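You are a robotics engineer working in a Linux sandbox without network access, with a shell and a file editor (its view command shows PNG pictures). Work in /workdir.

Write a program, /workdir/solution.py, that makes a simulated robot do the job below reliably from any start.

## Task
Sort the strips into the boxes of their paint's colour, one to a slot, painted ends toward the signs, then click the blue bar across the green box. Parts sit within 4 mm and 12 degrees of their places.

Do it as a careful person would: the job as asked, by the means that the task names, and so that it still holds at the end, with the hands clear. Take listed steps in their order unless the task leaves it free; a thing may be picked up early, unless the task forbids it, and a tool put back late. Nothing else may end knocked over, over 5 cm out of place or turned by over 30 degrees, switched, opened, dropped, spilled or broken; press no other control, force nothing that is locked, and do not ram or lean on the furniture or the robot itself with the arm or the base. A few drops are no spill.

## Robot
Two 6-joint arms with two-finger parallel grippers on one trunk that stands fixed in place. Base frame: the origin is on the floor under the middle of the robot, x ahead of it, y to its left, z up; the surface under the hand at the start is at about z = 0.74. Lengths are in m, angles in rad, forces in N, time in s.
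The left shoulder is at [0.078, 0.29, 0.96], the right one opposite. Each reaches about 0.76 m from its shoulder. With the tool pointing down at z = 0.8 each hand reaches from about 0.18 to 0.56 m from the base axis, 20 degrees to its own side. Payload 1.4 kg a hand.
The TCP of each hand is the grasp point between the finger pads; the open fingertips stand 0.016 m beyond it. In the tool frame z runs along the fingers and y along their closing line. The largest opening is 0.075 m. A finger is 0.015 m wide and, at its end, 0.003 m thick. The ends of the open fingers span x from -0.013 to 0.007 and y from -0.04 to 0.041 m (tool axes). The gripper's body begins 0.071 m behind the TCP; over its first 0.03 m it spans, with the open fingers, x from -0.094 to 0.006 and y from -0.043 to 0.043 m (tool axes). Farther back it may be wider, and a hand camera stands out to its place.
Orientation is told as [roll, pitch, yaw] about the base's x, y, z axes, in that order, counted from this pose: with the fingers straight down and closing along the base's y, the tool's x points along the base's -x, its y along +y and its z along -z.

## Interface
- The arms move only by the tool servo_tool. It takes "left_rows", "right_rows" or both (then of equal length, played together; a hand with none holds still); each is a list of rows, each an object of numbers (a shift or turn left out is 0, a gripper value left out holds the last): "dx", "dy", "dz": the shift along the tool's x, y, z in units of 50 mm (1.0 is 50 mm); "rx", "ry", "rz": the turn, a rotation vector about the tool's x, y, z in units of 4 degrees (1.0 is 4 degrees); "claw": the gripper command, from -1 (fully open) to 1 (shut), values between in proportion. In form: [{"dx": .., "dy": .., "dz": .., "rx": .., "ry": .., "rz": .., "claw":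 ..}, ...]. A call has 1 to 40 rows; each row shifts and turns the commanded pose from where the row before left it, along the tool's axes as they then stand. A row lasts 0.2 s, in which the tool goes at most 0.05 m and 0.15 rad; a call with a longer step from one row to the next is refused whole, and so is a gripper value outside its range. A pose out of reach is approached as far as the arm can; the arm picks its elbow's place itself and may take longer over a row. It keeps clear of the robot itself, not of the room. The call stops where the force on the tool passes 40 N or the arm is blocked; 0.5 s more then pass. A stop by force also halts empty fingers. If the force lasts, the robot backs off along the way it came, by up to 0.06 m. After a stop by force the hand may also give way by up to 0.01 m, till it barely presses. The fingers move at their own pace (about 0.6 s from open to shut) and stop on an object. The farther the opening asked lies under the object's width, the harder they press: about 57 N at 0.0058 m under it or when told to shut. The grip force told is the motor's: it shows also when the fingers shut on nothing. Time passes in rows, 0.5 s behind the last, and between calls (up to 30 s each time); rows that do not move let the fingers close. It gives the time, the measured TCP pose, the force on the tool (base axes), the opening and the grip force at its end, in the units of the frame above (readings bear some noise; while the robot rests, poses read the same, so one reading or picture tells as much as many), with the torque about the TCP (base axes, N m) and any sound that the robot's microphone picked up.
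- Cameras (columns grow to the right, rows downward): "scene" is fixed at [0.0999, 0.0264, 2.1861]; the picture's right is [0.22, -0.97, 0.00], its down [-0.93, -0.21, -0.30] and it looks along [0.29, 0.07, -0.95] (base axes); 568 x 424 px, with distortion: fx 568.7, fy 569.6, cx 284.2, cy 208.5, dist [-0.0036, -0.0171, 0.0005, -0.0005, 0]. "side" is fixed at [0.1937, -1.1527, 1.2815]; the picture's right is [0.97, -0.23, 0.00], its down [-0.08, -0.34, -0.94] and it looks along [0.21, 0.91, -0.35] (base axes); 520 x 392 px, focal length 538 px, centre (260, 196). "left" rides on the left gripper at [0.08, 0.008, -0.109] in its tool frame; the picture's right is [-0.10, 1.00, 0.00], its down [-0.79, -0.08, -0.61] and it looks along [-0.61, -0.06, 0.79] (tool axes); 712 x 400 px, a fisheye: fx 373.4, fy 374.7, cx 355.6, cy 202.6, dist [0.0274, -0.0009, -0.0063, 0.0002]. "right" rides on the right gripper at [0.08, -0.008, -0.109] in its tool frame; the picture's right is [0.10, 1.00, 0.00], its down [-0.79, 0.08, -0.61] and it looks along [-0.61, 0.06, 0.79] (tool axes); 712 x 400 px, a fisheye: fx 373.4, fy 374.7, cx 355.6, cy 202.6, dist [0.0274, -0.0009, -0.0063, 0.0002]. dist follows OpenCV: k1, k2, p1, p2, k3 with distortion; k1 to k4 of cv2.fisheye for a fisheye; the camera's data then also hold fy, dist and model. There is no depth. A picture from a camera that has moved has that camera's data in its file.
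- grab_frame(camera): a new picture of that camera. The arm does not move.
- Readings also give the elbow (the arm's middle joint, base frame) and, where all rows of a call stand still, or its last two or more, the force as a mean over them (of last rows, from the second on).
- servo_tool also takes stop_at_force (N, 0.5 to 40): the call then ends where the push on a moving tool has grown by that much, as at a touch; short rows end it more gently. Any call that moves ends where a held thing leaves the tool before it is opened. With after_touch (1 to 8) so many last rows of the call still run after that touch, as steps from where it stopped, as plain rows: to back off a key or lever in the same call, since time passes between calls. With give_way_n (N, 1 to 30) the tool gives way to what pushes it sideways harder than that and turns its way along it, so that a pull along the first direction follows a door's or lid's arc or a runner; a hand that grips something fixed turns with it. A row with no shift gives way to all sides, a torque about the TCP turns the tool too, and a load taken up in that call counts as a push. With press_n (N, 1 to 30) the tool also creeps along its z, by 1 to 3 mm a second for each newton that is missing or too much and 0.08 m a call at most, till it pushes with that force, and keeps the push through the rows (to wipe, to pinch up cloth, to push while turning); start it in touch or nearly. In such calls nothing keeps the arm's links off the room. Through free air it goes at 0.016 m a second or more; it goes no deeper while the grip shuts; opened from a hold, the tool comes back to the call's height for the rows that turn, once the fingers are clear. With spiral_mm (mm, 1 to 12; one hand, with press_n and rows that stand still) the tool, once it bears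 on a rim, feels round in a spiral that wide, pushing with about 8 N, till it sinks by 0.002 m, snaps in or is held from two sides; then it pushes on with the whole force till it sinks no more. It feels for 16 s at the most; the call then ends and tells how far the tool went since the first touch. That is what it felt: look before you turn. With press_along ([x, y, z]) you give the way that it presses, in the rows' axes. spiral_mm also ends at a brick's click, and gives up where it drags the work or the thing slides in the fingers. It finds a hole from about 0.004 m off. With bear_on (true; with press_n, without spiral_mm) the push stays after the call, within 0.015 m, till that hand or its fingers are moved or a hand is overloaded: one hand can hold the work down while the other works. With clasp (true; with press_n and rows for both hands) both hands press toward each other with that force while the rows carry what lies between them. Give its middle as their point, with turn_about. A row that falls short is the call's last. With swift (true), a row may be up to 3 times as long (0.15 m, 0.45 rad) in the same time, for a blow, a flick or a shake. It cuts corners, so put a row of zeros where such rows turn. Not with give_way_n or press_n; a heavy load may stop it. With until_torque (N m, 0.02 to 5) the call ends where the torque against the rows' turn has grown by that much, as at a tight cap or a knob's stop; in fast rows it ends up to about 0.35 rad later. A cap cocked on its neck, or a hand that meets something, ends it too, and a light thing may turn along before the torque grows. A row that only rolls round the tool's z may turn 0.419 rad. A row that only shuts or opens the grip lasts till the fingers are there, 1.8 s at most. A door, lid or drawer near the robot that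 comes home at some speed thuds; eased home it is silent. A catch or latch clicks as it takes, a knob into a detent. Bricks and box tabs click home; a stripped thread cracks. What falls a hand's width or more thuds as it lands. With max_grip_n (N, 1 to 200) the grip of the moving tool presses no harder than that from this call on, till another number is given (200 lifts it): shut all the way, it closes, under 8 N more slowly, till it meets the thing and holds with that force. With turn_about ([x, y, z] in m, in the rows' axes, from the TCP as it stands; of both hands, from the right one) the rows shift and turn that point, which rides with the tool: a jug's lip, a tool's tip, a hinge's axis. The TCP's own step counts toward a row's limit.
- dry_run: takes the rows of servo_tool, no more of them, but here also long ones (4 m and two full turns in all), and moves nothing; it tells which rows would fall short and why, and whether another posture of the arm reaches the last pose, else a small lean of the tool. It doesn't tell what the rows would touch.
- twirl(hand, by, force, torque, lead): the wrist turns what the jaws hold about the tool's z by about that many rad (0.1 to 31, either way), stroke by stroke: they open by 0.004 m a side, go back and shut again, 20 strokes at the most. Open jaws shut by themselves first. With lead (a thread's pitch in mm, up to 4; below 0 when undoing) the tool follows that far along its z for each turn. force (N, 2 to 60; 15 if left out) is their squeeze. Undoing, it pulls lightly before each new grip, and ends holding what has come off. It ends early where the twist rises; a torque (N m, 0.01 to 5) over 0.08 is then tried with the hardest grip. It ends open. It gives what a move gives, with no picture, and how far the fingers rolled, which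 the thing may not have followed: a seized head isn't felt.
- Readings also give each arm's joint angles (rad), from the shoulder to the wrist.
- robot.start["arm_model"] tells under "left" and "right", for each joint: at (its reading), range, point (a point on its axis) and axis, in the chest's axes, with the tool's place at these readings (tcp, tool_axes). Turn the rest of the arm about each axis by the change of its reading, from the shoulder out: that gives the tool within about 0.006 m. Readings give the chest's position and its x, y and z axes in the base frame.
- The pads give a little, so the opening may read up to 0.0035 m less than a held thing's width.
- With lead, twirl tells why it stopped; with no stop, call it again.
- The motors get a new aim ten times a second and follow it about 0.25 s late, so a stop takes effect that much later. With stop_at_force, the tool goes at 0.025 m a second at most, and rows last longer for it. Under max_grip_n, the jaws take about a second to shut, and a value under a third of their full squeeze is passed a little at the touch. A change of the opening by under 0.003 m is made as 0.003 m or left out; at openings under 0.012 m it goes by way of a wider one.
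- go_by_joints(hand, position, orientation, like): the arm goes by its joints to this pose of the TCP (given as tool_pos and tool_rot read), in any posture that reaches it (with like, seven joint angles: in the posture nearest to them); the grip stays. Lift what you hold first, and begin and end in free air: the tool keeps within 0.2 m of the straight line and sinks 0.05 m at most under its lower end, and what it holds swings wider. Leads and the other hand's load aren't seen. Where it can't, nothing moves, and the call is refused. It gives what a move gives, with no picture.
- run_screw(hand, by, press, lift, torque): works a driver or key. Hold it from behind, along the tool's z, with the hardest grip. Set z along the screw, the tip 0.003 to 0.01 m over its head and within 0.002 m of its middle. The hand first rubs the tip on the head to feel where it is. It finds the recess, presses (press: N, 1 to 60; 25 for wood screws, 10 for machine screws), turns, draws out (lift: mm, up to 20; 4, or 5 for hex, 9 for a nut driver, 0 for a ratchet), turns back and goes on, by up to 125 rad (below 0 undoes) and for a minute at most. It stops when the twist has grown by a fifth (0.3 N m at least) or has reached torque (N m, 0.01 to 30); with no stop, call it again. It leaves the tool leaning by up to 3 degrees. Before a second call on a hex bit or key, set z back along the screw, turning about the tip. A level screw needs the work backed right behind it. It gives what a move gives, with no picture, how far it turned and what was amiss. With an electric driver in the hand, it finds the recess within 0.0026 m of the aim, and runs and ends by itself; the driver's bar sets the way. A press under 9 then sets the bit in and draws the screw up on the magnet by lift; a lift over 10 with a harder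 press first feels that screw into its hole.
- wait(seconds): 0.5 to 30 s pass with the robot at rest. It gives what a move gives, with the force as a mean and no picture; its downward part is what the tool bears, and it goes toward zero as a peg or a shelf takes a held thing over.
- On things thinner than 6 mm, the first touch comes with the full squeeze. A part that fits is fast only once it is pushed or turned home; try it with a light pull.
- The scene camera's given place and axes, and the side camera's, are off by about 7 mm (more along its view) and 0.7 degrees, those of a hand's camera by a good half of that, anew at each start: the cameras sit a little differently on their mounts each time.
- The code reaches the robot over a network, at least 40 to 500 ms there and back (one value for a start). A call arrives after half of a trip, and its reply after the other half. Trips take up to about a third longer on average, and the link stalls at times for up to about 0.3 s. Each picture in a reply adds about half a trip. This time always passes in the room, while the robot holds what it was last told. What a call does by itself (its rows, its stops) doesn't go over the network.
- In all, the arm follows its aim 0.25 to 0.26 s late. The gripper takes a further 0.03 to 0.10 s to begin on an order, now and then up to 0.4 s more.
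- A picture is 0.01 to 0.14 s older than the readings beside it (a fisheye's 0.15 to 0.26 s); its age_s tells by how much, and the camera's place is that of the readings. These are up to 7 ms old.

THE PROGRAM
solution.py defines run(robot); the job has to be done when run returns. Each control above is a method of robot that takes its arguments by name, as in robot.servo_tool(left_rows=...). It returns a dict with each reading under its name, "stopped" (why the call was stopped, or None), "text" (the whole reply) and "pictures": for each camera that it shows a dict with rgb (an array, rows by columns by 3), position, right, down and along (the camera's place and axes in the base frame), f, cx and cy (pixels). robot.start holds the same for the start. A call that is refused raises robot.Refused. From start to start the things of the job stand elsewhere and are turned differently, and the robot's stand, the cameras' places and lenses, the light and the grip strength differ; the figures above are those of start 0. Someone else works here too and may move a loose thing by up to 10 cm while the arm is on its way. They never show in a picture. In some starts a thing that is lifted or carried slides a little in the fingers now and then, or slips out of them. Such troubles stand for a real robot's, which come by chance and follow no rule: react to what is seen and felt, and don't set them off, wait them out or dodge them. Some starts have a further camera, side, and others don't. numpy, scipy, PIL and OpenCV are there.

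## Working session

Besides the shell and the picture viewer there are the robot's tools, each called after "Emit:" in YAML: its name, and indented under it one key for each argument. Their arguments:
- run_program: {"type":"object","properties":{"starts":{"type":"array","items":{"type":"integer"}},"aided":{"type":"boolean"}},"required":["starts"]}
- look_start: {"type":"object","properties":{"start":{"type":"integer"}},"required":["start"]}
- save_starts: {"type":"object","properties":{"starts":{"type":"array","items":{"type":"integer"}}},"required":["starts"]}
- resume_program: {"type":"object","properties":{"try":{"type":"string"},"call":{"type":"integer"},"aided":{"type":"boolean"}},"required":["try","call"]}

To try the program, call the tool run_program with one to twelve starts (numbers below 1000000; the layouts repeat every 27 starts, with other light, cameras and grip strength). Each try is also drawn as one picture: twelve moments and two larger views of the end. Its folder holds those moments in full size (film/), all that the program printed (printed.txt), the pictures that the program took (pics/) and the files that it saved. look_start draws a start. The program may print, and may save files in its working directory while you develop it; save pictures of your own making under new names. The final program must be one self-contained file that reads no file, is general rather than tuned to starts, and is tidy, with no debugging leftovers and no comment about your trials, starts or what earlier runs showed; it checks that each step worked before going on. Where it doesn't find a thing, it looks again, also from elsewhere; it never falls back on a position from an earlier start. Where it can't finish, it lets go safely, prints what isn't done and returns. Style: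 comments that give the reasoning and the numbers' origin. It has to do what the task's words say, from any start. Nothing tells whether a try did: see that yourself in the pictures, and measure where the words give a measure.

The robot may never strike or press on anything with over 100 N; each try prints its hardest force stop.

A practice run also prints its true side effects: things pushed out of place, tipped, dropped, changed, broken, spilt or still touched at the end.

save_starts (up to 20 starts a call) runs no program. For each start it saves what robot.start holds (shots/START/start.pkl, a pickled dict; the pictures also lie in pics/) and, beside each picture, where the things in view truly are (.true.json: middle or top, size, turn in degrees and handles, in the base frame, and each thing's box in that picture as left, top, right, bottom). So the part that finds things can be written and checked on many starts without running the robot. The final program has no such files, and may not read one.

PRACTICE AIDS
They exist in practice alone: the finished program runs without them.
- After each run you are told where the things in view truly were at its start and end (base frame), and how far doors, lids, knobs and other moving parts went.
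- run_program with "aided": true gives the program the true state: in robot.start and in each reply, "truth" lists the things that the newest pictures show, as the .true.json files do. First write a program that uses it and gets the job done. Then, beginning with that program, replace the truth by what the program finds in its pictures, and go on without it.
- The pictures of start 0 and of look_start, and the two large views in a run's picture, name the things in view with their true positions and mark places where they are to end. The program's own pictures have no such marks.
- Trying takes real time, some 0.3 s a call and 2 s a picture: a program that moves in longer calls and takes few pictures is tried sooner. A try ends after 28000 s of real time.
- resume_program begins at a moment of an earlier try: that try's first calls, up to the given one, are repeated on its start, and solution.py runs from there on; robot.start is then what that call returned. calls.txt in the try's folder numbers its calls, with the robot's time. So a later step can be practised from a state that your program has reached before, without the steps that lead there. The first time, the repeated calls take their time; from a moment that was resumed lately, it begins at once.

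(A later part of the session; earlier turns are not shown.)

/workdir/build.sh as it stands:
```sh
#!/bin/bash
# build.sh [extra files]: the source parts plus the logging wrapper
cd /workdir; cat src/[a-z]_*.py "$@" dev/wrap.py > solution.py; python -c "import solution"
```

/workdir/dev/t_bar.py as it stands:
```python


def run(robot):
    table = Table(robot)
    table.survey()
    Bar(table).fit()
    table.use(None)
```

```bash
cd /workdir; cat src/g_bar.py; cat dev/wrap.py; cat dev/n.sh
```

```text
# ---------------------------------------------------------------------------------- the bar

BAR_OPENING = 35 * MM  # 4 mm to each side of the beam's diagonal


def bar_grip(back, tilt, roll=0.0, aside=0.0):
    """The fingertips go 6 mm past the beam's middle, or until the lower one is 1 mm above the
    table.  With the hand moved aside, the lower finger needs less room."""
    lower = BAR_OPENING / 2 + 2.5 * MM - aside
    depth = min(6 * MM, ((BAR_MIDDLE - 1) * MM - lower * abs(np.sin(roll))) / np.cos(roll))
    return hold(back, depth, tilt, roll) @ shift(y=np.sign(roll) * aside)


class Bar:
    def __init__(self, table):
        self.table = table
        self.pose = None  # where it was last seen standing
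        self.failed = []  # fetching plans that did not work out

    def fit(self):
        """The bar lies at the edge of the reach, so it is first brought to a better place."""
        table = self.table
        placer, grip, roll = self.plan_place()
        for _ in range(8):
            try:
                if table.working is None or table.working.held is None:
                    self.fetch()
                arm = table.working
                self.pose = table.put_down(arm, table.free_place(arm, placer, grip, BAR_MIDDLE * MM))
                self.take(placer, self.pose, grip)
                return self.place(placer, roll)
            except Trouble as trouble:
                note('TROUBLE', repr(trouble))
                last = trouble
                table.back_off()
        raise last

    def see(self, view, guess, doubt):
        bar, share = fit(view.only_blue(), bar_shape(), guess, doubt)
        note('bar', share, to_step(inverse(guess) @ bar) * 1000, bar[:3, 3] * 1000)
        return bar, share

    def see_standing(self, arm, view, guess, doubt=spread([5, 5, 2], [0.01, 0.6, 2])):
        """A sign may hide the bar; the last look then has to do."""
        view.screens = [(self.table.boxes[arm], BOX_BULK + np.array([[-2], [2]]) * MM)]
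        if len(bar_shape().seen(view, guess)) < 50:
            return guess
        bar, share = self.see(view, levelled(guess), doubt)
        if share < 0.6:
            self.pose = None
            raise Moved("the bar is not where it was")
        self.pose = bar
        return bar

    def find(self):
        table, yaws = self.table, np.arange(0, 180, 2) * DEG
        for overview in (view for arm in table.arms for view in table.overviews(arm)):
            bar, score = spot(overview, BAR_PATCHES, 20, yaws, (0.15, 0.95, -0.7, 0.8))
            note('spot', bar[:3, 3] * 1000, heading(bar) / DEG, score)
            if score < 0.1:
                continue
            x, y = bar[:2, 3]
            arm = table.arms[int(y < 0)]
            bearing = np.arctan2(y - SHOULDER[1] * arm.side, x - SHOULDER[0])
            view = table.look_from(arm, shift(x, y, TABLE) @ turn(yaw=bearing), 0.03, 0, 0.15)
            bar, score = spot(view, BAR_PATCHES, 20, yaws, (x - 0.2, x + 0.2, y - 0.2, y + 0.2))
            note('spot', bar[:3, 3] * 1000, heading(bar) / DEG, score)
            with suppress(Moved):
                # From this far the table's height tells the range better than the bar's width.
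                return self.see_standing(arm, view, raised(bar, BAR_MIDDLE * MM),
                                         spread([12, 8, 0.1], [0.01, 0.3, 3]))
        raise Trouble("the bar is not found")

    def plan_fetch(self, bar):
        """The arm and grip that reach the bar and keep clear of the signs, with little roll.

        In the merit, 1 mm of room short of 12 counts as 8 degrees of roll, and 1 mm of reach
        short of 5 as 4 degrees.
        """
        table, best = self.table, (None, -np.inf)
        for plan in product(sorted(range(-50, 51, 2), key=abs), table.arms, (0, np.pi),
                            (30, 45, 60, 70, 80, 88), (4, 12, 20, 26, 30, 33, 36, 39), (0, 5)):
            roll, arm, yaw, back, tilt, aside = plan
            merit = -abs(roll) - back / 8 - abs(tilt - 20) / 3 - 2 * aside
            if merit <= best[1] or (aside and abs(roll) < 24):
                continue
            facing = levelled(bar) @ turn(yaw=yaw)
            grip = bar_grip(back * MM, tilt * DEG, roll * DEG, aside * MM)
            tool = facing @ grip
            ease = arm.ease(tool)
            if ease > -0.03:
                room = min(table.hand_room(arm, withdrawn(facing, grip, by)) for by in (0, 0.02))
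                merit -= 8 * max(0, 12 - room / MM) + 400 * max(0, 0.05 - ease)
                merit -= 30 * sum(abs(tool - other)[:3, :3].max() < 0.12 for other in self.failed)
                if merit > best[1]:
                    best = ((arm, facing, grip), merit, (arm.name, back, tilt, roll, aside, round(room * 1000), round(ease, 2)))
        note('plan', best[1:])
        if best[0] is None:
            raise Trouble("the bar lies out of reach")
        return best[0]

    def fetch(self):
        arm, bar, grip = self.plan_fetch(self.find() if self.pose is None else self.pose)
        try:
            self.take(arm, bar, grip)
        except Trouble as trouble:
            if not isinstance(trouble, Moved):
                self.failed.append(bar @ grip)
            raise
        # Nearer the shoulder, and with no sign in the way, the camera shows how it is held.
        inward = SHOULDER * [1, arm.side, 1] - arm.tool[:3, 3]
        arm.travel(shift(*0.2 * inward[:2], 0.08) @ arm.tool)
        self.see_held(arm, arm.look(), spread([4, 2, 2], [4, 2, 2]))

    def take(self, arm, bar, grip):
        """Take the bar from the table.  A rolled hand holds the beam by two opposite edges, which
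        lie so low that the lower finger has to feel for the table."""
        bar, _ = self.table.reach_for(arm, bar, raised(grip, 3 * MM), partial(self.see_standing, arm),
                                      BAR_OPENING, 20 * MM)
        if abs(grip[2, 1]) > np.sin(15 * DEG):
            arm.press(5, 14 * MM, (bar @ grip - withdrawn(bar, grip, 1))[:3, 3])
            bar = self.see_standing(arm, arm.look(), bar)
        self.pose = None
        # If the upper finger misses its edge, the lower one only nudges the bar by 4 mm.
        arm.grip(18.5 * MM, rest=4)
        note('shut', arm.opening * 1000, arm.reply[arm.name + '_grasp_force'])
        if arm.opening < 20 * MM:
            arm.grip(BAR_OPENING)
            raise Trouble("the fingers have missed the bar")
        arm.held = inverse(arm.tool) @ bar
        arm.held[1, 3] = 0  # the fingers centre it
        arm.grip(0)
        arm.move(raised(arm.tool, 15 * MM), speed=0.05, rest=0)

    def see_held(self, arm, view, doubt):
        guess = arm.tool @ arm.held
        if arm.opening < 22.5 * MM:  # the beam lies flat against the pads
            guess = guess @ turn(roll=np.arcsin(arm.held[1, 2]) * np.sign(arm.held[1, 1]))
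        note('flat', (inverse(arm.tool) @ guess)[1, 2], arm.opening * 1000)
        for widen in (1, 4):
            bar, share = self.see(view, guess, widen * doubt)
            if share > 0.6:
                arm.held = inverse(arm.tool) @ bar
                return
        raise Trouble("the bar has moved in the fingers")

    def seat(self, arm):
        return self.table.boxes[arm] @ shift(z=BAR_SEAT * MM) @ turn(yaw=-arm.side * np.pi / 2)

    def plan_place(self):
        """The arm, grip and roll with which the bar reaches its notches most nearly level."""
        options = []
        for arm, back, tilt, roll in product(self.table.arms, (40, 55, 70), (22, 30, 36), range(-24, 25, 2)):
            tool = self.seat(arm) @ turn(roll * DEG) @ bar_grip(back * MM, tilt * DEG)
            ease = min(arm.ease(tool), arm.ease(raised(tool, 0.02)))
            if ease > 0.01:
                cost = abs(roll) + back / 15 + tilt / 8 - arm.side - 10 * min(ease, 0.3)
                options.append((cost, arm, back, tilt, roll, ease))
        if not options:
            raise Trouble("the notches are out of reach")
        _, arm, back, tilt, roll, ease = min(options, key=lambda option: option[0])
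        note('place plan', arm.name, back, tilt, roll, ease)
        return arm, bar_grip(back * MM, tilt * DEG), roll * DEG

    def place(self, arm, roll):
        """Lay the bar into the green box's notches and press it until it snaps.

        Its legs straddle the box with 1 mm of play.  So the near leg goes down first, clear of its
        wall, and is brought up against it.  A bar that then rests on the rim is slid into the
        notches under a light push.
        """
        table = self.table

        def at(x, height, slope=2.5 * DEG, near=0.0, far=0.0):
            """The tool with the bar's near end this far along and above its seat, and its ends
            this far to the side."""
            end = shift(-HALF_BAR * MM)
            return (self.seat(arm) @ shift(x * MM, near * MM, height * MM) @ end
                    @ turn(roll, -slope, (far - near) / HALF_BAR / 2) @ inverse(end) @ inverse(arm.held))

        def look():
            """How far the bar's ends lie from their seats, in mm."""
            view = arm.look()
            self.see_held(arm, view, spread([2, 1, 1], [2, 1, 1]))
            view.hide_blue()
            table.see_boxes(arm, view)
            off = (carry(inverse(self.seat(arm)) @ arm.tool @ arm.held, BAR_ENDS) - BAR_ENDS) / MM
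            note('off', off.ravel(), arm.force)
            return off

        arm.snapped = False
        arm.travel(at(0, 45), rest=0)
        for x in (-2.5, -1, -4):
            arm.move(at(0, 28), speed=0.05)
            look()
            arm.move(at(x, 20), speed=0.04)
            arm.settle(at(x, 20), carry(arm.held, BAR_ENDS), np.array([1.3, 2, 3]) * MM, self.seat(arm))
            look()
            arm.move(at(x, 6), at(x + 4.5, 6), at(x + 4, 3, 0), speed=0.02, free=False)
            for _ in range(4):
                arm.press(6, 14 * MM, step=2 * MM)
                off = look()
                if abs(off[:, 1]).max() < 1.5 or arm.snapped:
                    break
                pushing = raised(arm.tool, -4 * MM)
                beyond = at(1, off[:, 2].mean() - 5, 0, *np.clip(-2 * off[:, 1], -2.5, 2.5))
                arm.follow(between(pushing, beyond, 1 * MM, 0.004), free=False)
            if off[:, 2].max() < 5 and not arm.snapped:
                arm.press(28, 26 * MM, step=2 * MM)
            arm.relax()
            if arm.snapped:
                arm.held = None
                arm.grip(BAR_OPENING)
                arm.move(raised(arm.tool, 30 * MM), speed=0.05, rest=0)
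                return
            arm.move(raised(arm.tool, 18 * MM), speed=0.03, rest=0)
        raise Trouble("the bar does not snap in")


# ---- development wrapper
import pickle as _pk, traceback as _tb
np.set_printoptions(precision=4, suppress=True, linewidth=200)
_LOG = []
_TXT = []
def note(*a):
    _TXT.append('[%d %.0f] ' % (_Proxy.npic, _Proxy.time) + ' '.join(str(np.round(x, 2)) if isinstance(x, (np.ndarray, float, np.floating)) else str(x) for x in a))
class _Proxy:
    npic = 0; time = 0
    def __init__(s, r):
        s._r = r; s.start = r.start; s.Refused = r.Refused; _LOG.append(('start', {}, r.start))
    def __getattr__(s, n):
        f = getattr(s._r, n)
        def g(**k):
            r = f(**k); d = dict(r)
            if d.get('pictures'):
                _Proxy.npic += 1
                d['pictures'] = {c: dict(p, rgb=cv2.imencode('.png', p['rgb'])[1]) for c, p in d['pictures'].items()}
            _Proxy.time = r.get('time', _Proxy.time)
            if r.get('stopped') or 'out of reach' in r.get('text', ''): note('STOP', r.get('stopped'), [l for l in r['text'].split('\n') if 'reach' in l])
            for key in r:
                if 'sound' in key or 'hear' in key: note('SOUND', key, r[key])
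            if n == 'servo_tool':
                extra = [l for l in r['text'].split('\n') if not l.startswith(('left_', 'right_', 'time', 'chest')) and 'joints allow' not in l]
                if extra: note('TEXT', str(extra)[:300])
            _LOG.append((n, k, d)); return r
        return g
_run = run
def run(robot):
    try:
        _run(_Proxy(robot))
    except BaseException:
        note(_tb.format_exc()); print(_tb.format_exc()[-600:])
    finally:
        open('notes.txt', 'w').write('\n'.join(_TXT) + '\n'); _pk.dump(_LOG, open('log.pkl', 'wb'))
#!/bin/bash
# n.sh RUN from-pattern [exclude]
sed -n "/$2/,\$p" /workdir/runs/$1/notes.txt | grep -v '^  ' | grep -Ev "${3:-^$}" | tr -s ' ' | sed 's/np.float64//g; s/\[ /[/g' | cut -c1-170
```

```bash
cd /workdir; cat src/b_vision.py
```

```text
# ---------------------------------------------------------------------------------- pictures

class View:
    """A picture, its lens and the camera's pose."""

    def __init__(self, picture, camera=None):
        self.rgb = picture["rgb"]
        self.image = cv2.GaussianBlur(self.rgb.astype(np.float32), (0, 0), 0.5)
        self.focal = np.array([picture["f"], picture.get("fy", picture["f"])])
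        self.centre = np.array([picture["cx"], picture["cy"]])
        self.dist = np.array(picture.get("dist", [0.0] * 5))
        self.fisheye = picture.get("model") == "fisheye"
        if camera is None:
            axes = np.array([picture["right"], picture["down"], picture["along"]]).T
            camera = pose(Rotation.from_matrix(axes).as_matrix(), picture["position"])
        self.camera = camera
        self.blind = np.zeros(self.rgb.shape[:2], bool)  # where the hand itself is in the way
        self.screens = []  # the poses and blocks of other things that may be in the way

    def project(self, points):
        """Pixels of points in the camera's frame, by OpenCV's lens models."""
        flat, depth, k = points[..., :2], points[..., 2:], self.dist
        if self.fisheye:
            radius = np.linalg.norm(flat, axis=-1, keepdims=True) + 1e-12
            angle = np.arctan2(radius, depth)
            flat = flat / radius * angle * np.polyval([*k[::-1], 1], angle ** 2)
        else:
            flat = flat / np.maximum(depth, 1e-3)
            square = np.minimum((flat ** 2).sum(-1, keepdims=True), 1.5)
            flat = flat * np.polyval([k[4], k[1], k[0], 1], square)
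        return flat * self.focal + self.centre

    def pixels(self, frame, points):
        return self.project(carry(inverse(self.camera) @ frame, points))

    def shows(self, frame, points):
        """Which of the points lie in the picture and not behind the hand or a screen."""
        pixels = np.round(self.pixels(frame, points)).astype(int)
        limit = np.array(self.blind.shape[::-1]) - 4
        inside = ((pixels > 3) & (pixels < limit)).all(-1)
        ahead = carry(inverse(self.camera) @ frame, points)[..., 2] > 0.02
        pixels = np.clip(pixels, 0, limit)
        shown = inside & ahead & ~self.blind[pixels[..., 1], pixels[..., 0]]
        for screen, blocks in self.screens:
            shown &= ~self.hides(screen, blocks, carry(inverse(screen) @ frame, points))
        return shown

    def hides(self, frame, blocks, points):
        """Which points lie behind the blocks (pairs of corners).  Both are given in this frame."""
        points = points[..., None, :]
        sight = (inverse(frame) @ self.camera)[:3, 3] - points + 1e-9
        low, high = (blocks[:, 0] - points) / sight, (blocks[:, 1] - points) / sight
        enter, leave = np.minimum(low, high).max(-1), np.maximum(low, high).min(-1)
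        return ((enter < leave) & (leave > 0) & (enter < 1)).any(-1)

    def balanced(self):
        """The image without the colour cast that its greys show."""
        top = self.image.max(2)
        grey = (top - self.image.min(2) < 0.25 * top) & (top > 30) & (top < 200)
        cast = np.median(self.image[grey], 0) if grey.any() else np.ones(3)
        return (self.image * cast.mean() / cast).astype(np.float32)

    def colours(self):
        """Masks of the job's colours."""
        hue, rich, light = cv2.split(cv2.cvtColor(self.balanced() / 255, cv2.COLOR_RGB2HSV))
        hue = (hue + 60) % 360 - 60
        return {name: ((hue > h0) & (hue < h1) & (rich > r0) & (rich <= r1) & (light > 0.07))
                .astype(np.float32) for name, (h0, h1, r0, r1) in HUES.items()}

    def only_blue(self):
        """This view with all else blacked out, so that the bar's shadow makes no edge."""
        image, view = self.balanced(), copy(self)
        blueness = (image[..., 2] - image[..., :2].max(2)) / (image[..., 2] + 20)
        view.image = image * np.clip((blueness - 0.07) / 0.13, 0, 1)[..., None]
        return view

    def hide_blue(self):
        """Pass over what the bar covers."""
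        self.blind |= cv2.dilate(self.only_blue().image.max(2), np.ones((5, 5))) > 10


# Hue (degrees) and saturation of each material, with room for the cameras' differences.
HUES = {"yellow": (38, 68, 0.55, 1), "green": (95, 165, 0.30, 1), "red": (-20, 9, 0.55, 1),
        "brown": (2, 32, 0.22, 0.65), "blue": (205, 245, 0.42, 1)}


def sample(image, pixels):
    """The image's values at a two-dimensional array of pixels."""
    pixels = pixels.astype(np.float32)
    return cv2.remap(image, pixels[..., 0], pixels[..., 1], cv2.INTER_LINEAR)


class Shape:
    """Sample points along a thing's straight edges, and the blocks that can hide them."""

    def __init__(self):
        # A row holds a point, the edge's direction, the side that is lighter, and a weight.
        self.rows = np.zeros((0, 10))
        self.blocks = np.zeros((0, 2, 3))

    def edge(self, start, end, lighter=(0, 0, 0), weight=1.0, spacing=4.0):
        start, way = np.array(start, float), np.subtract(end, start)
        length = np.linalg.norm(way)
        count = max(1, round(length / spacing))
        parts = 0.5 + ((np.arange(count) + 0.5) / count - 0.5) * max(0.5, 1 - 1.6 / length)
        rest = np.tile([*way / length, *lighter, weight], (count, 1))
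        self.rows = np.r_[self.rows, np.c_[(start + parts[:, None] * way) * MM, rest]]

    def face(self, x0, x1, y0, y1, z, sides="xXyY", lighter=1, **style):
        """Edges of a level face, which is lit from above; lighter=-1 if it is a hole in one."""
        for side, start, end, inward in (("x", (x0, y0, z), (x0, y1, z), (lighter, 0, 0)),
                                         ("X", (x1, y0, z), (x1, y1, z), (-lighter, 0, 0)),
                                         ("y", (x0, y0, z), (x1, y0, z), (0, lighter, 0)),
                                         ("Y", (x0, y1, z), (x1, y1, z), (0, -lighter, 0))):
            if side in sides:
                self.edge(start, end, inward, **style)

    def block(self, x0, x1, y0, y1, z0, z1):
        # Shrunk a little, so that it doesn't hide its own edges.
        corners = np.array([[x0, y0, z0], [x1, y1, z1]]) + [[0.3], [-0.3]]
        self.blocks = np.r_[self.blocks, corners[None] * MM]

    def seen(self, view, frame):
        """The rows that the view can show with the thing at this pose."""
        rows = self.rows[view.shows(frame, self.rows[:, :3])]
        return rows[~view.hides(frame, self.blocks, rows[:, :3])]


class Crossings:
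    """The picture's edge strength on short lines across each visible sample point of a shape."""

    def __init__(self, view, shape, frame, reach):
        rows = shape.seen(view, frame)
        if len(rows) < 8:  # too little in view: a weightless stand-in keeps the sums defined
            rows = shape.rows[:8] * np.r_[np.ones(9), 0]
        self.view, self.points, self.weight = view, rows[:, :3], rows[:, 9]
        self.pixels = view.pixels(frame, self.points)
        along = view.pixels(frame, self.points + 1e-4 * rows[:, 3:6]) - self.pixels
        along /= np.linalg.norm(along, axis=1, keepdims=True) + 1e-12
        self.normal = along[:, ::-1] * [-1, 1]
        lighter = np.sign(self.across(frame, self.points + 1e-4 * rows[:, 6:9]))
        steps = np.arange(-reach - 1, reach + 1.01, 0.5)
        line = self.pixels[:, None] + steps[:, None] * self.normal[:, None]
        colour = sum(sample(view.image, line + k * along[:, None]) for k in (-1.2, 0, 1.2)) / 3
        light, white = colour.max(2), colour.min(2)
        slope = np.linalg.norm(colour[:, 4:] - colour[:, :-4], axis=2) / 2
        # Bare metal counts as lighter than paint if it is clearly whiter.
        wrong_way = (((light[:, 4:] - light[:, :-4]) * lighter[:, None] < 0)
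                     & ((white[:, 4:] - white[:, :-4]) * lighter[:, None] < 12))
        self.steps = steps[2:-2]
        self.slope = np.where(wrong_way, 0.25, 1) * slope / (light.mean(1, keepdims=True) + 30)
        middle = self.slope[:, 1:-1]
        is_peak = (middle >= self.slope[:, :-2]) & (middle > self.slope[:, 2:])
        self.peaks = np.pad(middle * is_peak, ((0, 0), (1, 1)))

    def across(self, frame, points):
        return ((self.view.pixels(frame, points) - self.pixels) * self.normal).sum(1)

    def gains(self, frame):
        """How far each point moves across its edge for a small step of the thing."""
        now = self.across(frame, self.points)
        gain = np.stack([(self.across(frame, self.points + 1e-5 * axis) - now) / 1e-5
                         for axis in np.eye(3)], 1)
        return np.c_[gain, np.cross(self.points, gain)]

    def nearest(self):
        """For each point the offset of the best edge near it, and how much to trust that."""
        nearness = np.exp(-(self.steps / self.steps[-1]) ** 2)
        k = np.argmax(np.sqrt(self.peaks) * nearness, 1).clip(1, len(self.steps) - 2)
        i = np.arange(len(k))
        before, at, after = (self.slope[i, k + j] for j in (-1, 0, 1))
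        fraction = np.clip((before - after) / np.minimum(before - 2 * at + after, -1e-9), -1, 1)
        return self.steps[k] + fraction / 4, self.weight * clearness(self.peaks[i, k])

    def share(self, within=1.0):
        """The share of the points that have an edge within so many pixels."""
        offset, trust = self.nearest()
        return trust[abs(offset) < within].sum() / (self.weight.sum() + 1e-9)


def clearness(slope):
    """0 for the slope that grain gives, 1 for a plain edge."""
    return np.clip((slope - 0.015) / 0.05, 0, 1)


def spread(position, angle):
    """Six doubts from one or three in mm and one or three in degrees."""
    return np.r_[np.ones(3) * position * MM, np.ones(3) * angle * DEG]


def fit(view, shape, guess, doubt):
    """The thing's pose near a guess, and the share of its edges that are found there.

    doubt holds how far the guess may be off, along and about the thing's axes.  Many poses within
    it climb toward the picture's edges; the best one is then refined by least squares.
    """
    reach = 30
    cut = Crossings(view, shape, guess, reach)
    gains, stiffness = cut.gains(guess), np.diag(1 / doubt ** 2)
    pull = gains @ np.linalg.inv(gains.T * cut.weight @ gains + stiffness)
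    steps = np.random.default_rng(0).normal(size=(150, 6)) * doubt
    steps[0] = 0

    def at(table):
        columns = np.round(2 * (steps @ gains.T + reach)).astype(int).clip(0, 4 * reach)
        return table[np.arange(len(gains)), columns] * cut.weight

    for blur in (3, 2, 1.2):
        smeared = gaussian_filter1d(clearness(cut.peaks), 2 * blur, axis=1, mode="constant")
        merit = np.log(5 * blur * smeared + 0.25)
        uphill = np.gradient(merit, 0.5, axis=1) * blur ** 2
        for _ in range(8):
            steps = steps + 2 * at(uphill) @ pull
    best = np.argmax(at(merit).sum(1) - ((steps / doubt) ** 2).sum(1) / 2)
    return refine(view, shape, guess @ from_step(steps[best]), guess, doubt)


def refine(view, shape, frame, guess, doubt, reaches=(5, 3, 2, 2)):
    stiffness = np.diag(0.3 / doubt ** 2)  # an edge is good to about half a pixel
    for reach in reaches:
        cut = Crossings(view, shape, frame, reach)
        offset, trust = cut.nearest()
        for _ in range(3):
            miss, gains = cut.across(frame, cut.points) - offset, cut.gains(frame)
            weighted = gains.T * trust / (1 + (4 * miss / reach) ** 2)
            strain = stiffness @ to_step(inverse(guess) @ frame)
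            frame = frame @ from_step(-np.linalg.solve(weighted @ gains + stiffness,
                                                       weighted @ miss + strain))
    return frame, Crossings(view, shape, frame, 2).share()


def search(view, shape, guess):
    """As fit, for a guess that is centimetres and degrees off: sweeps the shape over 100 pixels."""
    image = cv2.GaussianBlur(view.image, (0, 0), 1.4)
    dx, dy = cv2.Sobel(image, -1, 1, 0) / 8, cv2.Sobel(image, -1, 0, 1) / 8
    edges = np.stack([np.linalg.norm(dx * np.cos(a) + dy * np.sin(a), axis=2)
                      for a in np.arange(8) * np.pi / 8]) / (image.max(2) + 30)
    edges = np.minimum(edges, 0.06)
    edges -= 0.7 * edges.mean(0)
    cut = Crossings(view, shape, guess, 1)
    points, normal = carry(inverse(view.camera) @ guess, cut.points[::3]), cut.normal[::3]
    way = np.round(np.arctan2(normal[:, 1], normal[:, 0]) * 8 / np.pi).astype(int) % 8
    sweep = np.mgrid[-50:51:2.5, -50:51:2.5].reshape(2, -1).T / view.focal[0]
    found = []
    for twist in (-0.06, -0.03, 0, 0.03, 0.06):
        turns = Rotation.from_rotvec(np.c_[sweep, np.full(len(sweep), twist)]).as_matrix()
        pixels = view.project(points @ turns.transpose(0, 2, 1)).round().astype(int)
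        pixels = pixels.clip(0, np.array(view.blind.shape[::-1]) - 1)
        best = np.argmax(edges[way, pixels[..., 1], pixels[..., 0]] @ cut.weight[::3])
        turned = view.camera @ pose(turns[best]) @ inverse(view.camera) @ guess
        found.append(fit(view, shape, turned, spread(7, 1.5)))
    return best_in_row(view, shape, best_of(found), (-2, -1, 1, 2))


def best_of(results):
    return max(results, key=lambda result: result[1])


def best_in_row(view, shape, result, slots=(-1, 1)):
    """Combs repeat with every slot, so a fit has to beat its neighbours."""
    return best_of([result] + [fit(view, shape, result[0] @ shift(y=count * PITCH * MM),
                                   spread(3, 1)) for count in slots])


def spot(view, patches, height, yaws, area):
    """Find a level pattern of coloured patches: its pose, good to a centimetre, and its score.

    A patch is (colour, half length, y from, y to); the 20 mm around it count against it.
    """
    cell = 3 * MM
    x, y = np.mgrid[area[0]:area[1]:cell, area[2]:area[3]:cell]
    ground = np.stack([x, y, np.full_like(x, TABLE + height * MM)], -1)
    pixels, shown = view.pixels(np.eye(4), ground), view.shows(np.eye(4), ground)
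    colours = view.colours()
    maps = [sample(colours[patch[0]], pixels) * shown for patch in patches]
    size = max(np.hypot(length, max(-y0, y1)) for _, length, y0, y1 in patches) // 3 + 10
    u, v = np.mgrid[-size:size + 1, -size:size + 1] * 3
    best = (None, -np.inf)
    for yaw in yaws:
        along, aside = u * np.cos(yaw) + v * np.sin(yaw), v * np.cos(yaw) - u * np.sin(yaw)
        score = 0
        for ground_map, (_, length, y0, y1) in zip(maps, patches):
            outside = np.maximum.reduce([abs(along) - length, y0 - aside, aside - y1]) / 3
            patch, around = np.clip(0.5 - outside, 0, 1), np.clip(7 - outside, 0, 1)
            kernel = (2 * patch - around) / patch.sum() / len(patches)
            score = score + cv2.filter2D(ground_map, -1, kernel, borderType=cv2.BORDER_CONSTANT)
        peak = np.unravel_index(np.argmax(score), score.shape)
        if score[peak] > best[1]:
            best = (shift(x[peak], y[peak], TABLE) @ turn(yaw=yaw), score[peak])
    return best
```

```bash
cd /workdir; ./build.sh dev/t_bar.py; ls runs | tail -5
```

```text
011_start5
012_start3
013_start1
013_start19
013_start3
```

Emit:
run_program:
  starts: [0,3,5,10,19,23]

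```text
start 0: the program ran to its end; ended at 200 s after 129 calls; force stops 0; side effects: none; picture: runs/014_start0/film.png
truly, at the start (base frame, m): yellow-tipped strip middle [0.5, 0.486, 0.766], turned -108.0 degrees; green-tipped strip middle [0.493, 0.465, 0.766], turned -108.0 degrees; green-tipped strip middle [0.487, 0.444, 0.766], turned 72.0 degrees; yellow-tipped strip middle [0.48, 0.423, 0.766], turned -108.0 degrees; green-tipped strip middle [0.473, 0.402, 0.766], turned -108.0 degrees; yellow-tipped strip middle [0.466, 0.381, 0.766], turned 72.0 degrees; yellow-tipped strip middle [0.46, 0.36, 0.766], turned -108.0 degrees; green-tipped strip middle [0.453, 0.339, 0.766], turned -108.0 degrees; green-tipped strip middle [0.389, -0.206, 0.766], turned -96.0 degrees; red-tipped strip middle [0.386, -0.228, 0.766], turned 84.0 degrees; green-tipped strip middle [0.384, -0.25, 0.766], turned -96.0 degrees; green-tipped strip middle [0.382, -0.271, 0.766], turned -96.0 degrees; red-tipped strip middle [0.38, -0.293, 0.766], turned -96.0 degrees; red-tipped strip middle [0.378, -0.315, 0.766], turned -96.0 degrees; green-tipped strip middle [0.376, -0.337, 0.766], turned 84.0 degrees; red-tipped strip middle [0.373, -0.359, 0.766], turned -96.0 degrees
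truly, at the end (base frame, m): yellow-tipped strip middle [0.5, 0.486, 0.766], turned -108.0 degrees; green-tipped strip middle [0.493, 0.465, 0.766], turned -108.0 degrees; green-tipped strip middle [0.487, 0.444, 0.766], turned 72.0 degrees; yellow-tipped strip middle [0.48, 0.423, 0.766], turned -108.0 degrees; green-tipped strip middle [0.473, 0.402, 0.766], turned -108.0 degrees; yellow-tipped strip middle [0.466, 0.381, 0.766], turned 72.0 degrees; yellow-tipped strip middle [0.46, 0.36, 0.766], turned -108.0 degrees; green-tipped strip middle [0.453, 0.339, 0.766], turned -108.0 degrees; green-tipped strip middle [0.389, -0.206, 0.766], turned -96.0 degrees; red-tipped strip middle [0.386, -0.228, 0.766], turned 84.0 degrees; green-tipped strip middle [0.384, -0.25, 0.766], turned -96.0 degrees; green-tipped strip middle [0.382, -0.271, 0.766], turned -96.0 degrees; red-tipped strip middle [0.38, -0.293, 0.766], turned -96.0 degrees; red-tipped strip middle [0.378, -0.315, 0.766], turned -96.0 degrees; green-tipped strip middle [0.376, -0.337, 0.766], turned 84.0 degrees; red-tipped strip middle [0.373, -0.359, 0.766], turned -96.0 degrees

start 3: the program ran to its end; ended at 250 s after 151 calls; force stops 0; side effects: none; picture: runs/014_start3/film.png
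truly, at the start (base frame, m): yellow-tipped strip middle [0.533, 0.373, 0.766], turned -103.0 degrees; green-tipped strip middle [0.528, 0.351, 0.766], turned -103.0 degrees; green-tipped strip middle [0.523, 0.33, 0.766], turned 77.0 degrees; yellow-tipped strip middle [0.518, 0.308, 0.766], turned -103.0 degrees; green-tipped strip middle [0.513, 0.287, 0.766], turned -103.0 degrees; yellow-tipped strip middle [0.508, 0.265, 0.766], turned 77.0 degrees; yellow-tipped strip middle [0.503, 0.244, 0.766], turned -103.0 degrees; green-tipped strip middle [0.498, 0.223, 0.766], turned -103.0 degrees; green-tipped strip middle [0.491, -0.346, 0.766], turned -101.0 degrees; red-tipped strip middle [0.487, -0.368, 0.766], turned 79.0 degrees; green-tipped strip middle [0.483, -0.389, 0.766], turned -101.0 degrees; green-tipped strip middle [0.479, -0.411, 0.766], turned -101.0 degrees; red-tipped strip middle [0.474, -0.432, 0.766], turned -101.0 degrees; red-tipped strip middle [0.47, -0.454, 0.766], turned -101.0 degrees; green-tipped strip middle [0.466, -0.476, 0.766], turned 79.0 degrees; red-tipped strip middle [0.462, -0.497, 0.766], turned -101.0 degrees
truly, at the end (base frame, m): yellow-tipped strip middle [0.533, 0.373, 0.766], turned -103.0 degrees; green-tipped strip middle [0.528, 0.351, 0.766], turned -103.0 degrees; green-tipped strip middle [0.523, 0.33, 0.766], turned 77.0 degrees; yellow-tipped strip middle [0.518, 0.308, 0.766], turned -103.0 degrees; green-tipped strip middle [0.513, 0.287, 0.766], turned -103.0 degrees; yellow-tipped strip middle [0.508, 0.265, 0.766], turned 77.0 degrees; yellow-tipped strip middle [0.503, 0.244, 0.766], turned -103.0 degrees; green-tipped strip middle [0.498, 0.223, 0.766], turned -103.0 degrees; green-tipped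 strip middle [0.491, -0.346, 0.766], turned -101.0 degrees; red-tipped strip middle [0.487, -0.368, 0.766], turned 79.0 degrees; green-tipped strip middle [0.483, -0.389, 0.766], turned -101.0 degrees; green-tipped strip middle [0.479, -0.411, 0.766], turned -101.0 degrees; red-tipped strip middle [0.474, -0.432, 0.766], turned -101.0 degrees; red-tipped strip middle [0.47, -0.454, 0.766], turned -101.0 degrees; green-tipped strip middle [0.466, -0.476, 0.766], turned 79.0 degrees; red-tipped strip middle [0.462, -0.497, 0.766], turned -101.0 degrees

start 5: the program ran to its end; ended at 737 s after 320 calls; force stops 0; side effects: none; picture: runs/014_start5/film.png
truly, at the start (base frame, m): yellow-tipped strip middle [0.423, 0.553, 0.766], turned -82.0 degrees; green-tipped strip middle [0.426, 0.531, 0.766], turned -82.0 degrees; green-tipped strip middle [0.429, 0.51, 0.766], turned 98.0 degrees; yellow-tipped strip middle [0.432, 0.488, 0.766], turned -82.0 degrees; green-tipped strip middle [0.435, 0.466, 0.766], turned -82.0 degrees; yellow-tipped strip middle [0.438, 0.444, 0.766], turned 98.0 degrees; yellow-tipped strip middle [0.441, 0.422, 0.766], turned -82.0 degrees; green-tipped strip middle [0.444, 0.401, 0.766], turned -82.0 degrees; green-tipped strip middle [0.479, -0.212, 0.766], turned -72.0 degrees; red-tipped strip middle [0.486, -0.233, 0.766], turned 108.0 degrees; green-tipped strip middle [0.493, -0.254, 0.766], turned -72.0 degrees; green-tipped strip middle [0.5, -0.275, 0.766], turned -72.0 degrees; red-tipped strip middle [0.506, -0.296, 0.766], turned -72.0 degrees; red-tipped strip middle [0.513, -0.317, 0.766], turned -72.0 degrees; green-tipped strip middle [0.52, -0.338, 0.766], turned 108.0 degrees; red-tipped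 strip middle [0.527, -0.359, 0.766], turned -72.0 degrees
truly, at the end (base frame, m): yellow-tipped strip middle [0.423, 0.553, 0.766], turned -82.0 degrees; green-tipped strip middle [0.426, 0.531, 0.766], turned -82.0 degrees; green-tipped strip middle [0.429, 0.51, 0.766], turned 98.0 degrees; yellow-tipped strip middle [0.432, 0.488, 0.766], turned -82.0 degrees; green-tipped strip middle [0.435, 0.466, 0.766], turned -82.0 degrees; yellow-tipped strip middle [0.438, 0.444, 0.766], turned 98.0 degrees; yellow-tipped strip middle [0.441, 0.422, 0.766], turned -82.0 degrees; green-tipped strip middle [0.444, 0.401, 0.766], turned -82.0 degrees; green-tipped strip middle [0.479, -0.212, 0.766], turned -72.0 degrees; red-tipped strip middle [0.486, -0.233, 0.766], turned 108.0 degrees; green-tipped strip middle [0.493, -0.254, 0.766], turned -72.0 degrees; green-tipped strip middle [0.5, -0.275, 0.766], turned -72.0 degrees; red-tipped strip middle [0.506, -0.296, 0.766], turned -72.0 degrees; red-tipped strip middle [0.513, -0.317, 0.766], turned -72.0 degrees; green-tipped strip middle [0.52, -0.338, 0.766], turned 108.0 degrees; red-tipped strip middle [0.527, -0.359, 0.766], turned -72.0 degrees
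  File "solution.py", line 1500, in run
    _run(_Proxy(robot))
    ~~~~^^^^^^^^^^^^^^^
  File "solution.py", line 1466, in run
    Bar(table).fit()
    ~~~~~~~~~~~~~~^^
  File "solution.py", line 1279, in fit
    raise last
  File "solution.py", line 1270, in fit
    self.fetch()
    ~~~~~~~~~~^^
  File "solution.py", line 1346, in fetch
    arm, bar, grip = self.plan_fetch(self.find() if self.pose is None else self.pose)
                                     ~~~~~~~~~^^
  File "solution.py", line 1315, in find
    raise Trouble("the bar is not found")
<run_path>.Trouble: the bar is not found

start 10: the program ran to its end; ended at 496 s after 223 calls; force stops 1, the hardest at 40 N; side effects: none; picture: runs/014_start10/film.png
truly, at the start (base frame, m): yellow-tipped strip middle [0.528, 0.414, 0.766], turned -79.0 degrees; green-tipped strip middle [0.532, 0.392, 0.766], turned -79.0 degrees; green-tipped strip middle [0.537, 0.371, 0.766], turned 101.0 degrees; yellow-tipped strip middle [0.541, 0.349, 0.766], turned -79.0 degrees; green-tipped strip middle [0.545, 0.327, 0.766], turned -79.0 degrees; yellow-tipped strip middle [0.549, 0.306, 0.766], turned 101.0 degrees; yellow-tipped strip middle [0.553, 0.284, 0.766], turned -79.0 degrees; green-tipped strip middle [0.557, 0.263, 0.766], turned -79.0 degrees; green-tipped strip middle [0.45, -0.247, 0.766], turned -104.0 degrees; red-tipped strip middle [0.445, -0.269, 0.766], turned 76.0 degrees; green-tipped strip middle [0.439, -0.29, 0.766], turned -104.0 degrees; green-tipped strip middle [0.434, -0.311, 0.766], turned -104.0 degrees; red-tipped strip middle [0.429, -0.333, 0.766], turned -104.0 degrees; red-tipped strip middle [0.424, -0.354, 0.766], turned -104.0 degrees; green-tipped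 strip middle [0.419, -0.375, 0.766], turned 76.0 degrees; red-tipped strip middle [0.414, -0.397, 0.766], turned -104.0 degrees
truly, at the end (base frame, m): yellow-tipped strip middle [0.528, 0.414, 0.766], turned -79.0 degrees; green-tipped strip middle [0.532, 0.392, 0.766], turned -79.0 degrees; green-tipped strip middle [0.537, 0.371, 0.766], turned 101.0 degrees; yellow-tipped strip middle [0.541, 0.349, 0.766], turned -79.0 degrees; green-tipped strip middle [0.545, 0.327, 0.766], turned -79.0 degrees; yellow-tipped strip middle [0.549, 0.306, 0.766], turned 101.0 degrees; yellow-tipped strip middle [0.553, 0.284, 0.766], turned -79.0 degrees; green-tipped strip middle [0.557, 0.263, 0.766], turned -79.0 degrees; green-tipped strip middle [0.45, -0.247, 0.766], turned -104.0 degrees; red-tipped strip middle [0.445, -0.269, 0.766], turned 76.0 degrees; green-tipped strip middle [0.439, -0.29, 0.766], turned -104.0 degrees; green-tipped strip middle [0.434, -0.311, 0.766], turned -104.0 degrees; red-tipped strip middle [0.429, -0.333, 0.766], turned -104.0 degrees; red-tipped strip middle [0.424, -0.354, 0.766], turned -104.0 degrees; green-tipped strip middle [0.419, -0.375, 0.766], turned 76.0 degrees; red-tipped strip middle [0.414, -0.397, 0.766], turned -104.0 degrees
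  File "solution.py", line 1500, in run
    _run(_Proxy(robot))
    ~~~~^^^^^^^^^^^^^^^
  File "solution.py", line 1466, in run
    Bar(table).fit()
    ~~~~~~~~~~~~~~^^
  File "solution.py", line 1279, in fit
    raise last
  File "solution.py", line 1270, in fit
    self.fetch()
    ~~~~~~~~~~^^
  File "solution.py", line 1346, in fetch
    arm, bar, grip = self.plan_fetch(self.find() if self.pose is None else self.pose)
                                     ~~~~~~~~~^^
  File "solution.py", line 1315, in find
    raise Trouble("the bar is not found")
<run_path>.Trouble: the bar is not found

start 19: the program ran to its end; ended at 837 s after 327 calls; force stops 0; side effects: none; picture: runs/014_start19/film.png
truly, at the start (base frame, m): yellow-tipped strip middle [0.549, 0.382, 0.766], turned -126.0 degrees; green-tipped strip middle [0.536, 0.364, 0.766], turned -126.0 degrees; green-tipped strip middle [0.523, 0.347, 0.766], turned 54.0 degrees; yellow-tipped strip middle [0.509, 0.329, 0.766], turned -126.0 degrees; green-tipped strip middle [0.496, 0.311, 0.766], turned -126.0 degrees; yellow-tipped strip middle [0.483, 0.293, 0.766], turned 54.0 degrees; yellow-tipped strip middle [0.47, 0.276, 0.766], turned -126.0 degrees; green-tipped strip middle [0.457, 0.258, 0.766], turned -126.0 degrees; green-tipped strip middle [0.52, -0.345, 0.766], turned -86.0 degrees; red-tipped strip middle [0.521, -0.367, 0.766], turned 94.0 degrees; green-tipped strip middle [0.523, -0.389, 0.766], turned -86.0 degrees; green-tipped strip middle [0.524, -0.411, 0.766], turned -86.0 degrees; red-tipped strip middle [0.526, -0.433, 0.766], turned -86.0 degrees; red-tipped strip middle [0.527, -0.455, 0.766], turned -86.0 degrees; green-tipped strip middle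 [0.529, -0.477, 0.766], turned 94.0 degrees; red-tipped strip middle [0.53, -0.499, 0.766], turned -86.0 degrees
truly, at the end (base frame, m): yellow-tipped strip middle [0.549, 0.382, 0.766], turned -126.0 degrees; green-tipped strip middle [0.536, 0.364, 0.766], turned -126.0 degrees; green-tipped strip middle [0.523, 0.347, 0.766], turned 54.0 degrees; yellow-tipped strip middle [0.509, 0.329, 0.766], turned -126.0 degrees; green-tipped strip middle [0.496, 0.311, 0.766], turned -126.0 degrees; yellow-tipped strip middle [0.483, 0.293, 0.766], turned 54.0 degrees; yellow-tipped strip middle [0.47, 0.276, 0.766], turned -126.0 degrees; green-tipped strip middle [0.457, 0.258, 0.766], turned -126.0 degrees; green-tipped strip middle [0.52, -0.345, 0.766], turned -86.0 degrees; red-tipped strip middle [0.521, -0.367, 0.766], turned 94.0 degrees; green-tipped strip middle [0.523, -0.389, 0.766], turned -86.0 degrees; green-tipped strip middle [0.524, -0.411, 0.766], turned -86.0 degrees; red-tipped strip middle [0.526, -0.433, 0.766], turned -86.0 degrees; red-tipped strip middle [0.527, -0.455, 0.766], turned -86.0 degrees; green-tipped strip middle [0.529, -0.477, 0.766], turned 94.0 degrees; red-tipped strip middle [0.53, -0.499, 0.766], turned -86.0 degrees

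start 23: the program ran to its end; ended at 1043 s after 847 calls; force stops 0; side effects: keeper bar is still touched; picture: runs/014_start23/film.png
truly, at the start (base frame, m): yellow-tipped strip middle [0.545, 0.395, 0.766], turned -70.0 degrees; green-tipped strip middle [0.552, 0.374, 0.766], turned -70.0 degrees; green-tipped strip middle [0.56, 0.353, 0.766], turned 110.0 degrees; yellow-tipped strip middle [0.567, 0.333, 0.766], turned -70.0 degrees; green-tipped strip middle [0.575, 0.312, 0.766], turned -70.0 degrees; yellow-tipped strip middle [0.582, 0.291, 0.766], turned 110.0 degrees; yellow-tipped strip middle [0.59, 0.271, 0.766], turned -70.0 degrees; green-tipped strip middle [0.597, 0.25, 0.766], turned -70.0 degrees; green-tipped strip middle [0.595, -0.341, 0.766], turned -113.0 degrees; red-tipped strip middle [0.586, -0.361, 0.766], turned 67.0 degrees; green-tipped strip middle [0.577, -0.382, 0.766], turned -113.0 degrees; green-tipped strip middle [0.569, -0.402, 0.766], turned -113.0 degrees; red-tipped strip middle [0.56, -0.422, 0.766], turned -113.0 degrees; red-tipped strip middle [0.551, -0.442, 0.766], turned -113.0 degrees; green-tipped strip middle [0.542, -0.462, 0.766], turned 67.0 degrees; red-tipped strip middle [0.534, -0.483, 0.766], turned -113.0 degrees
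truly, at the end (base frame, m): yellow-tipped strip middle [0.545, 0.395, 0.766], turned -70.0 degrees; green-tipped strip middle [0.552, 0.374, 0.766], turned -70.0 degrees; green-tipped strip middle [0.56, 0.353, 0.766], turned 110.0 degrees; yellow-tipped strip middle [0.567, 0.333, 0.766], turned -70.0 degrees; green-tipped strip middle [0.575, 0.312, 0.766], turned -70.0 degrees; yellow-tipped strip middle [0.582, 0.291, 0.766], turned 110.0 degrees; yellow-tipped strip middle [0.59, 0.271, 0.766], turned -70.0 degrees; green-tipped strip middle [0.597, 0.25, 0.766], turned -70.0 degrees; green-tipped strip middle [0.595, -0.341, 0.766], turned -113.0 degrees; red-tipped strip middle [0.586, -0.361, 0.766], turned 67.0 degrees; green-tipped strip middle [0.577, -0.382, 0.766], turned -113.0 degrees; green-tipped strip middle [0.569, -0.402, 0.766], turned -113.0 degrees; red-tipped strip middle [0.56, -0.422, 0.766], turned -113.0 degrees; red-tipped strip middle [0.551, -0.442, 0.766], turned -113.0 degrees; green-tipped strip middle [0.542, -0.462, 0.766], turned 67.0 degrees; red-tipped strip middle [0.534, -0.483, 0.766], turned -113.0 degrees
Traceback (most recent call last):
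  File "solution.py", line 1500, in run
    _run(_Proxy(robot))
    ~~~~^^^^^^^^^^^^^^^
  File "solution.py", line 1466, in run
    Bar(table).fit()
    ~~~~~~~~~~~~~~^^
  File "solution.py", line 1279, in fit
    raise last
  File "solution.py", line 1274, in fit
    return self.place(placer, roll)
           ~~~~~~~~~~^^^^^^^^^^^^^^
  File "solution.py", line 1460, in place
    raise Trouble("the bar does not snap in")
<run_path>.Trouble: the bar does not snap in
```

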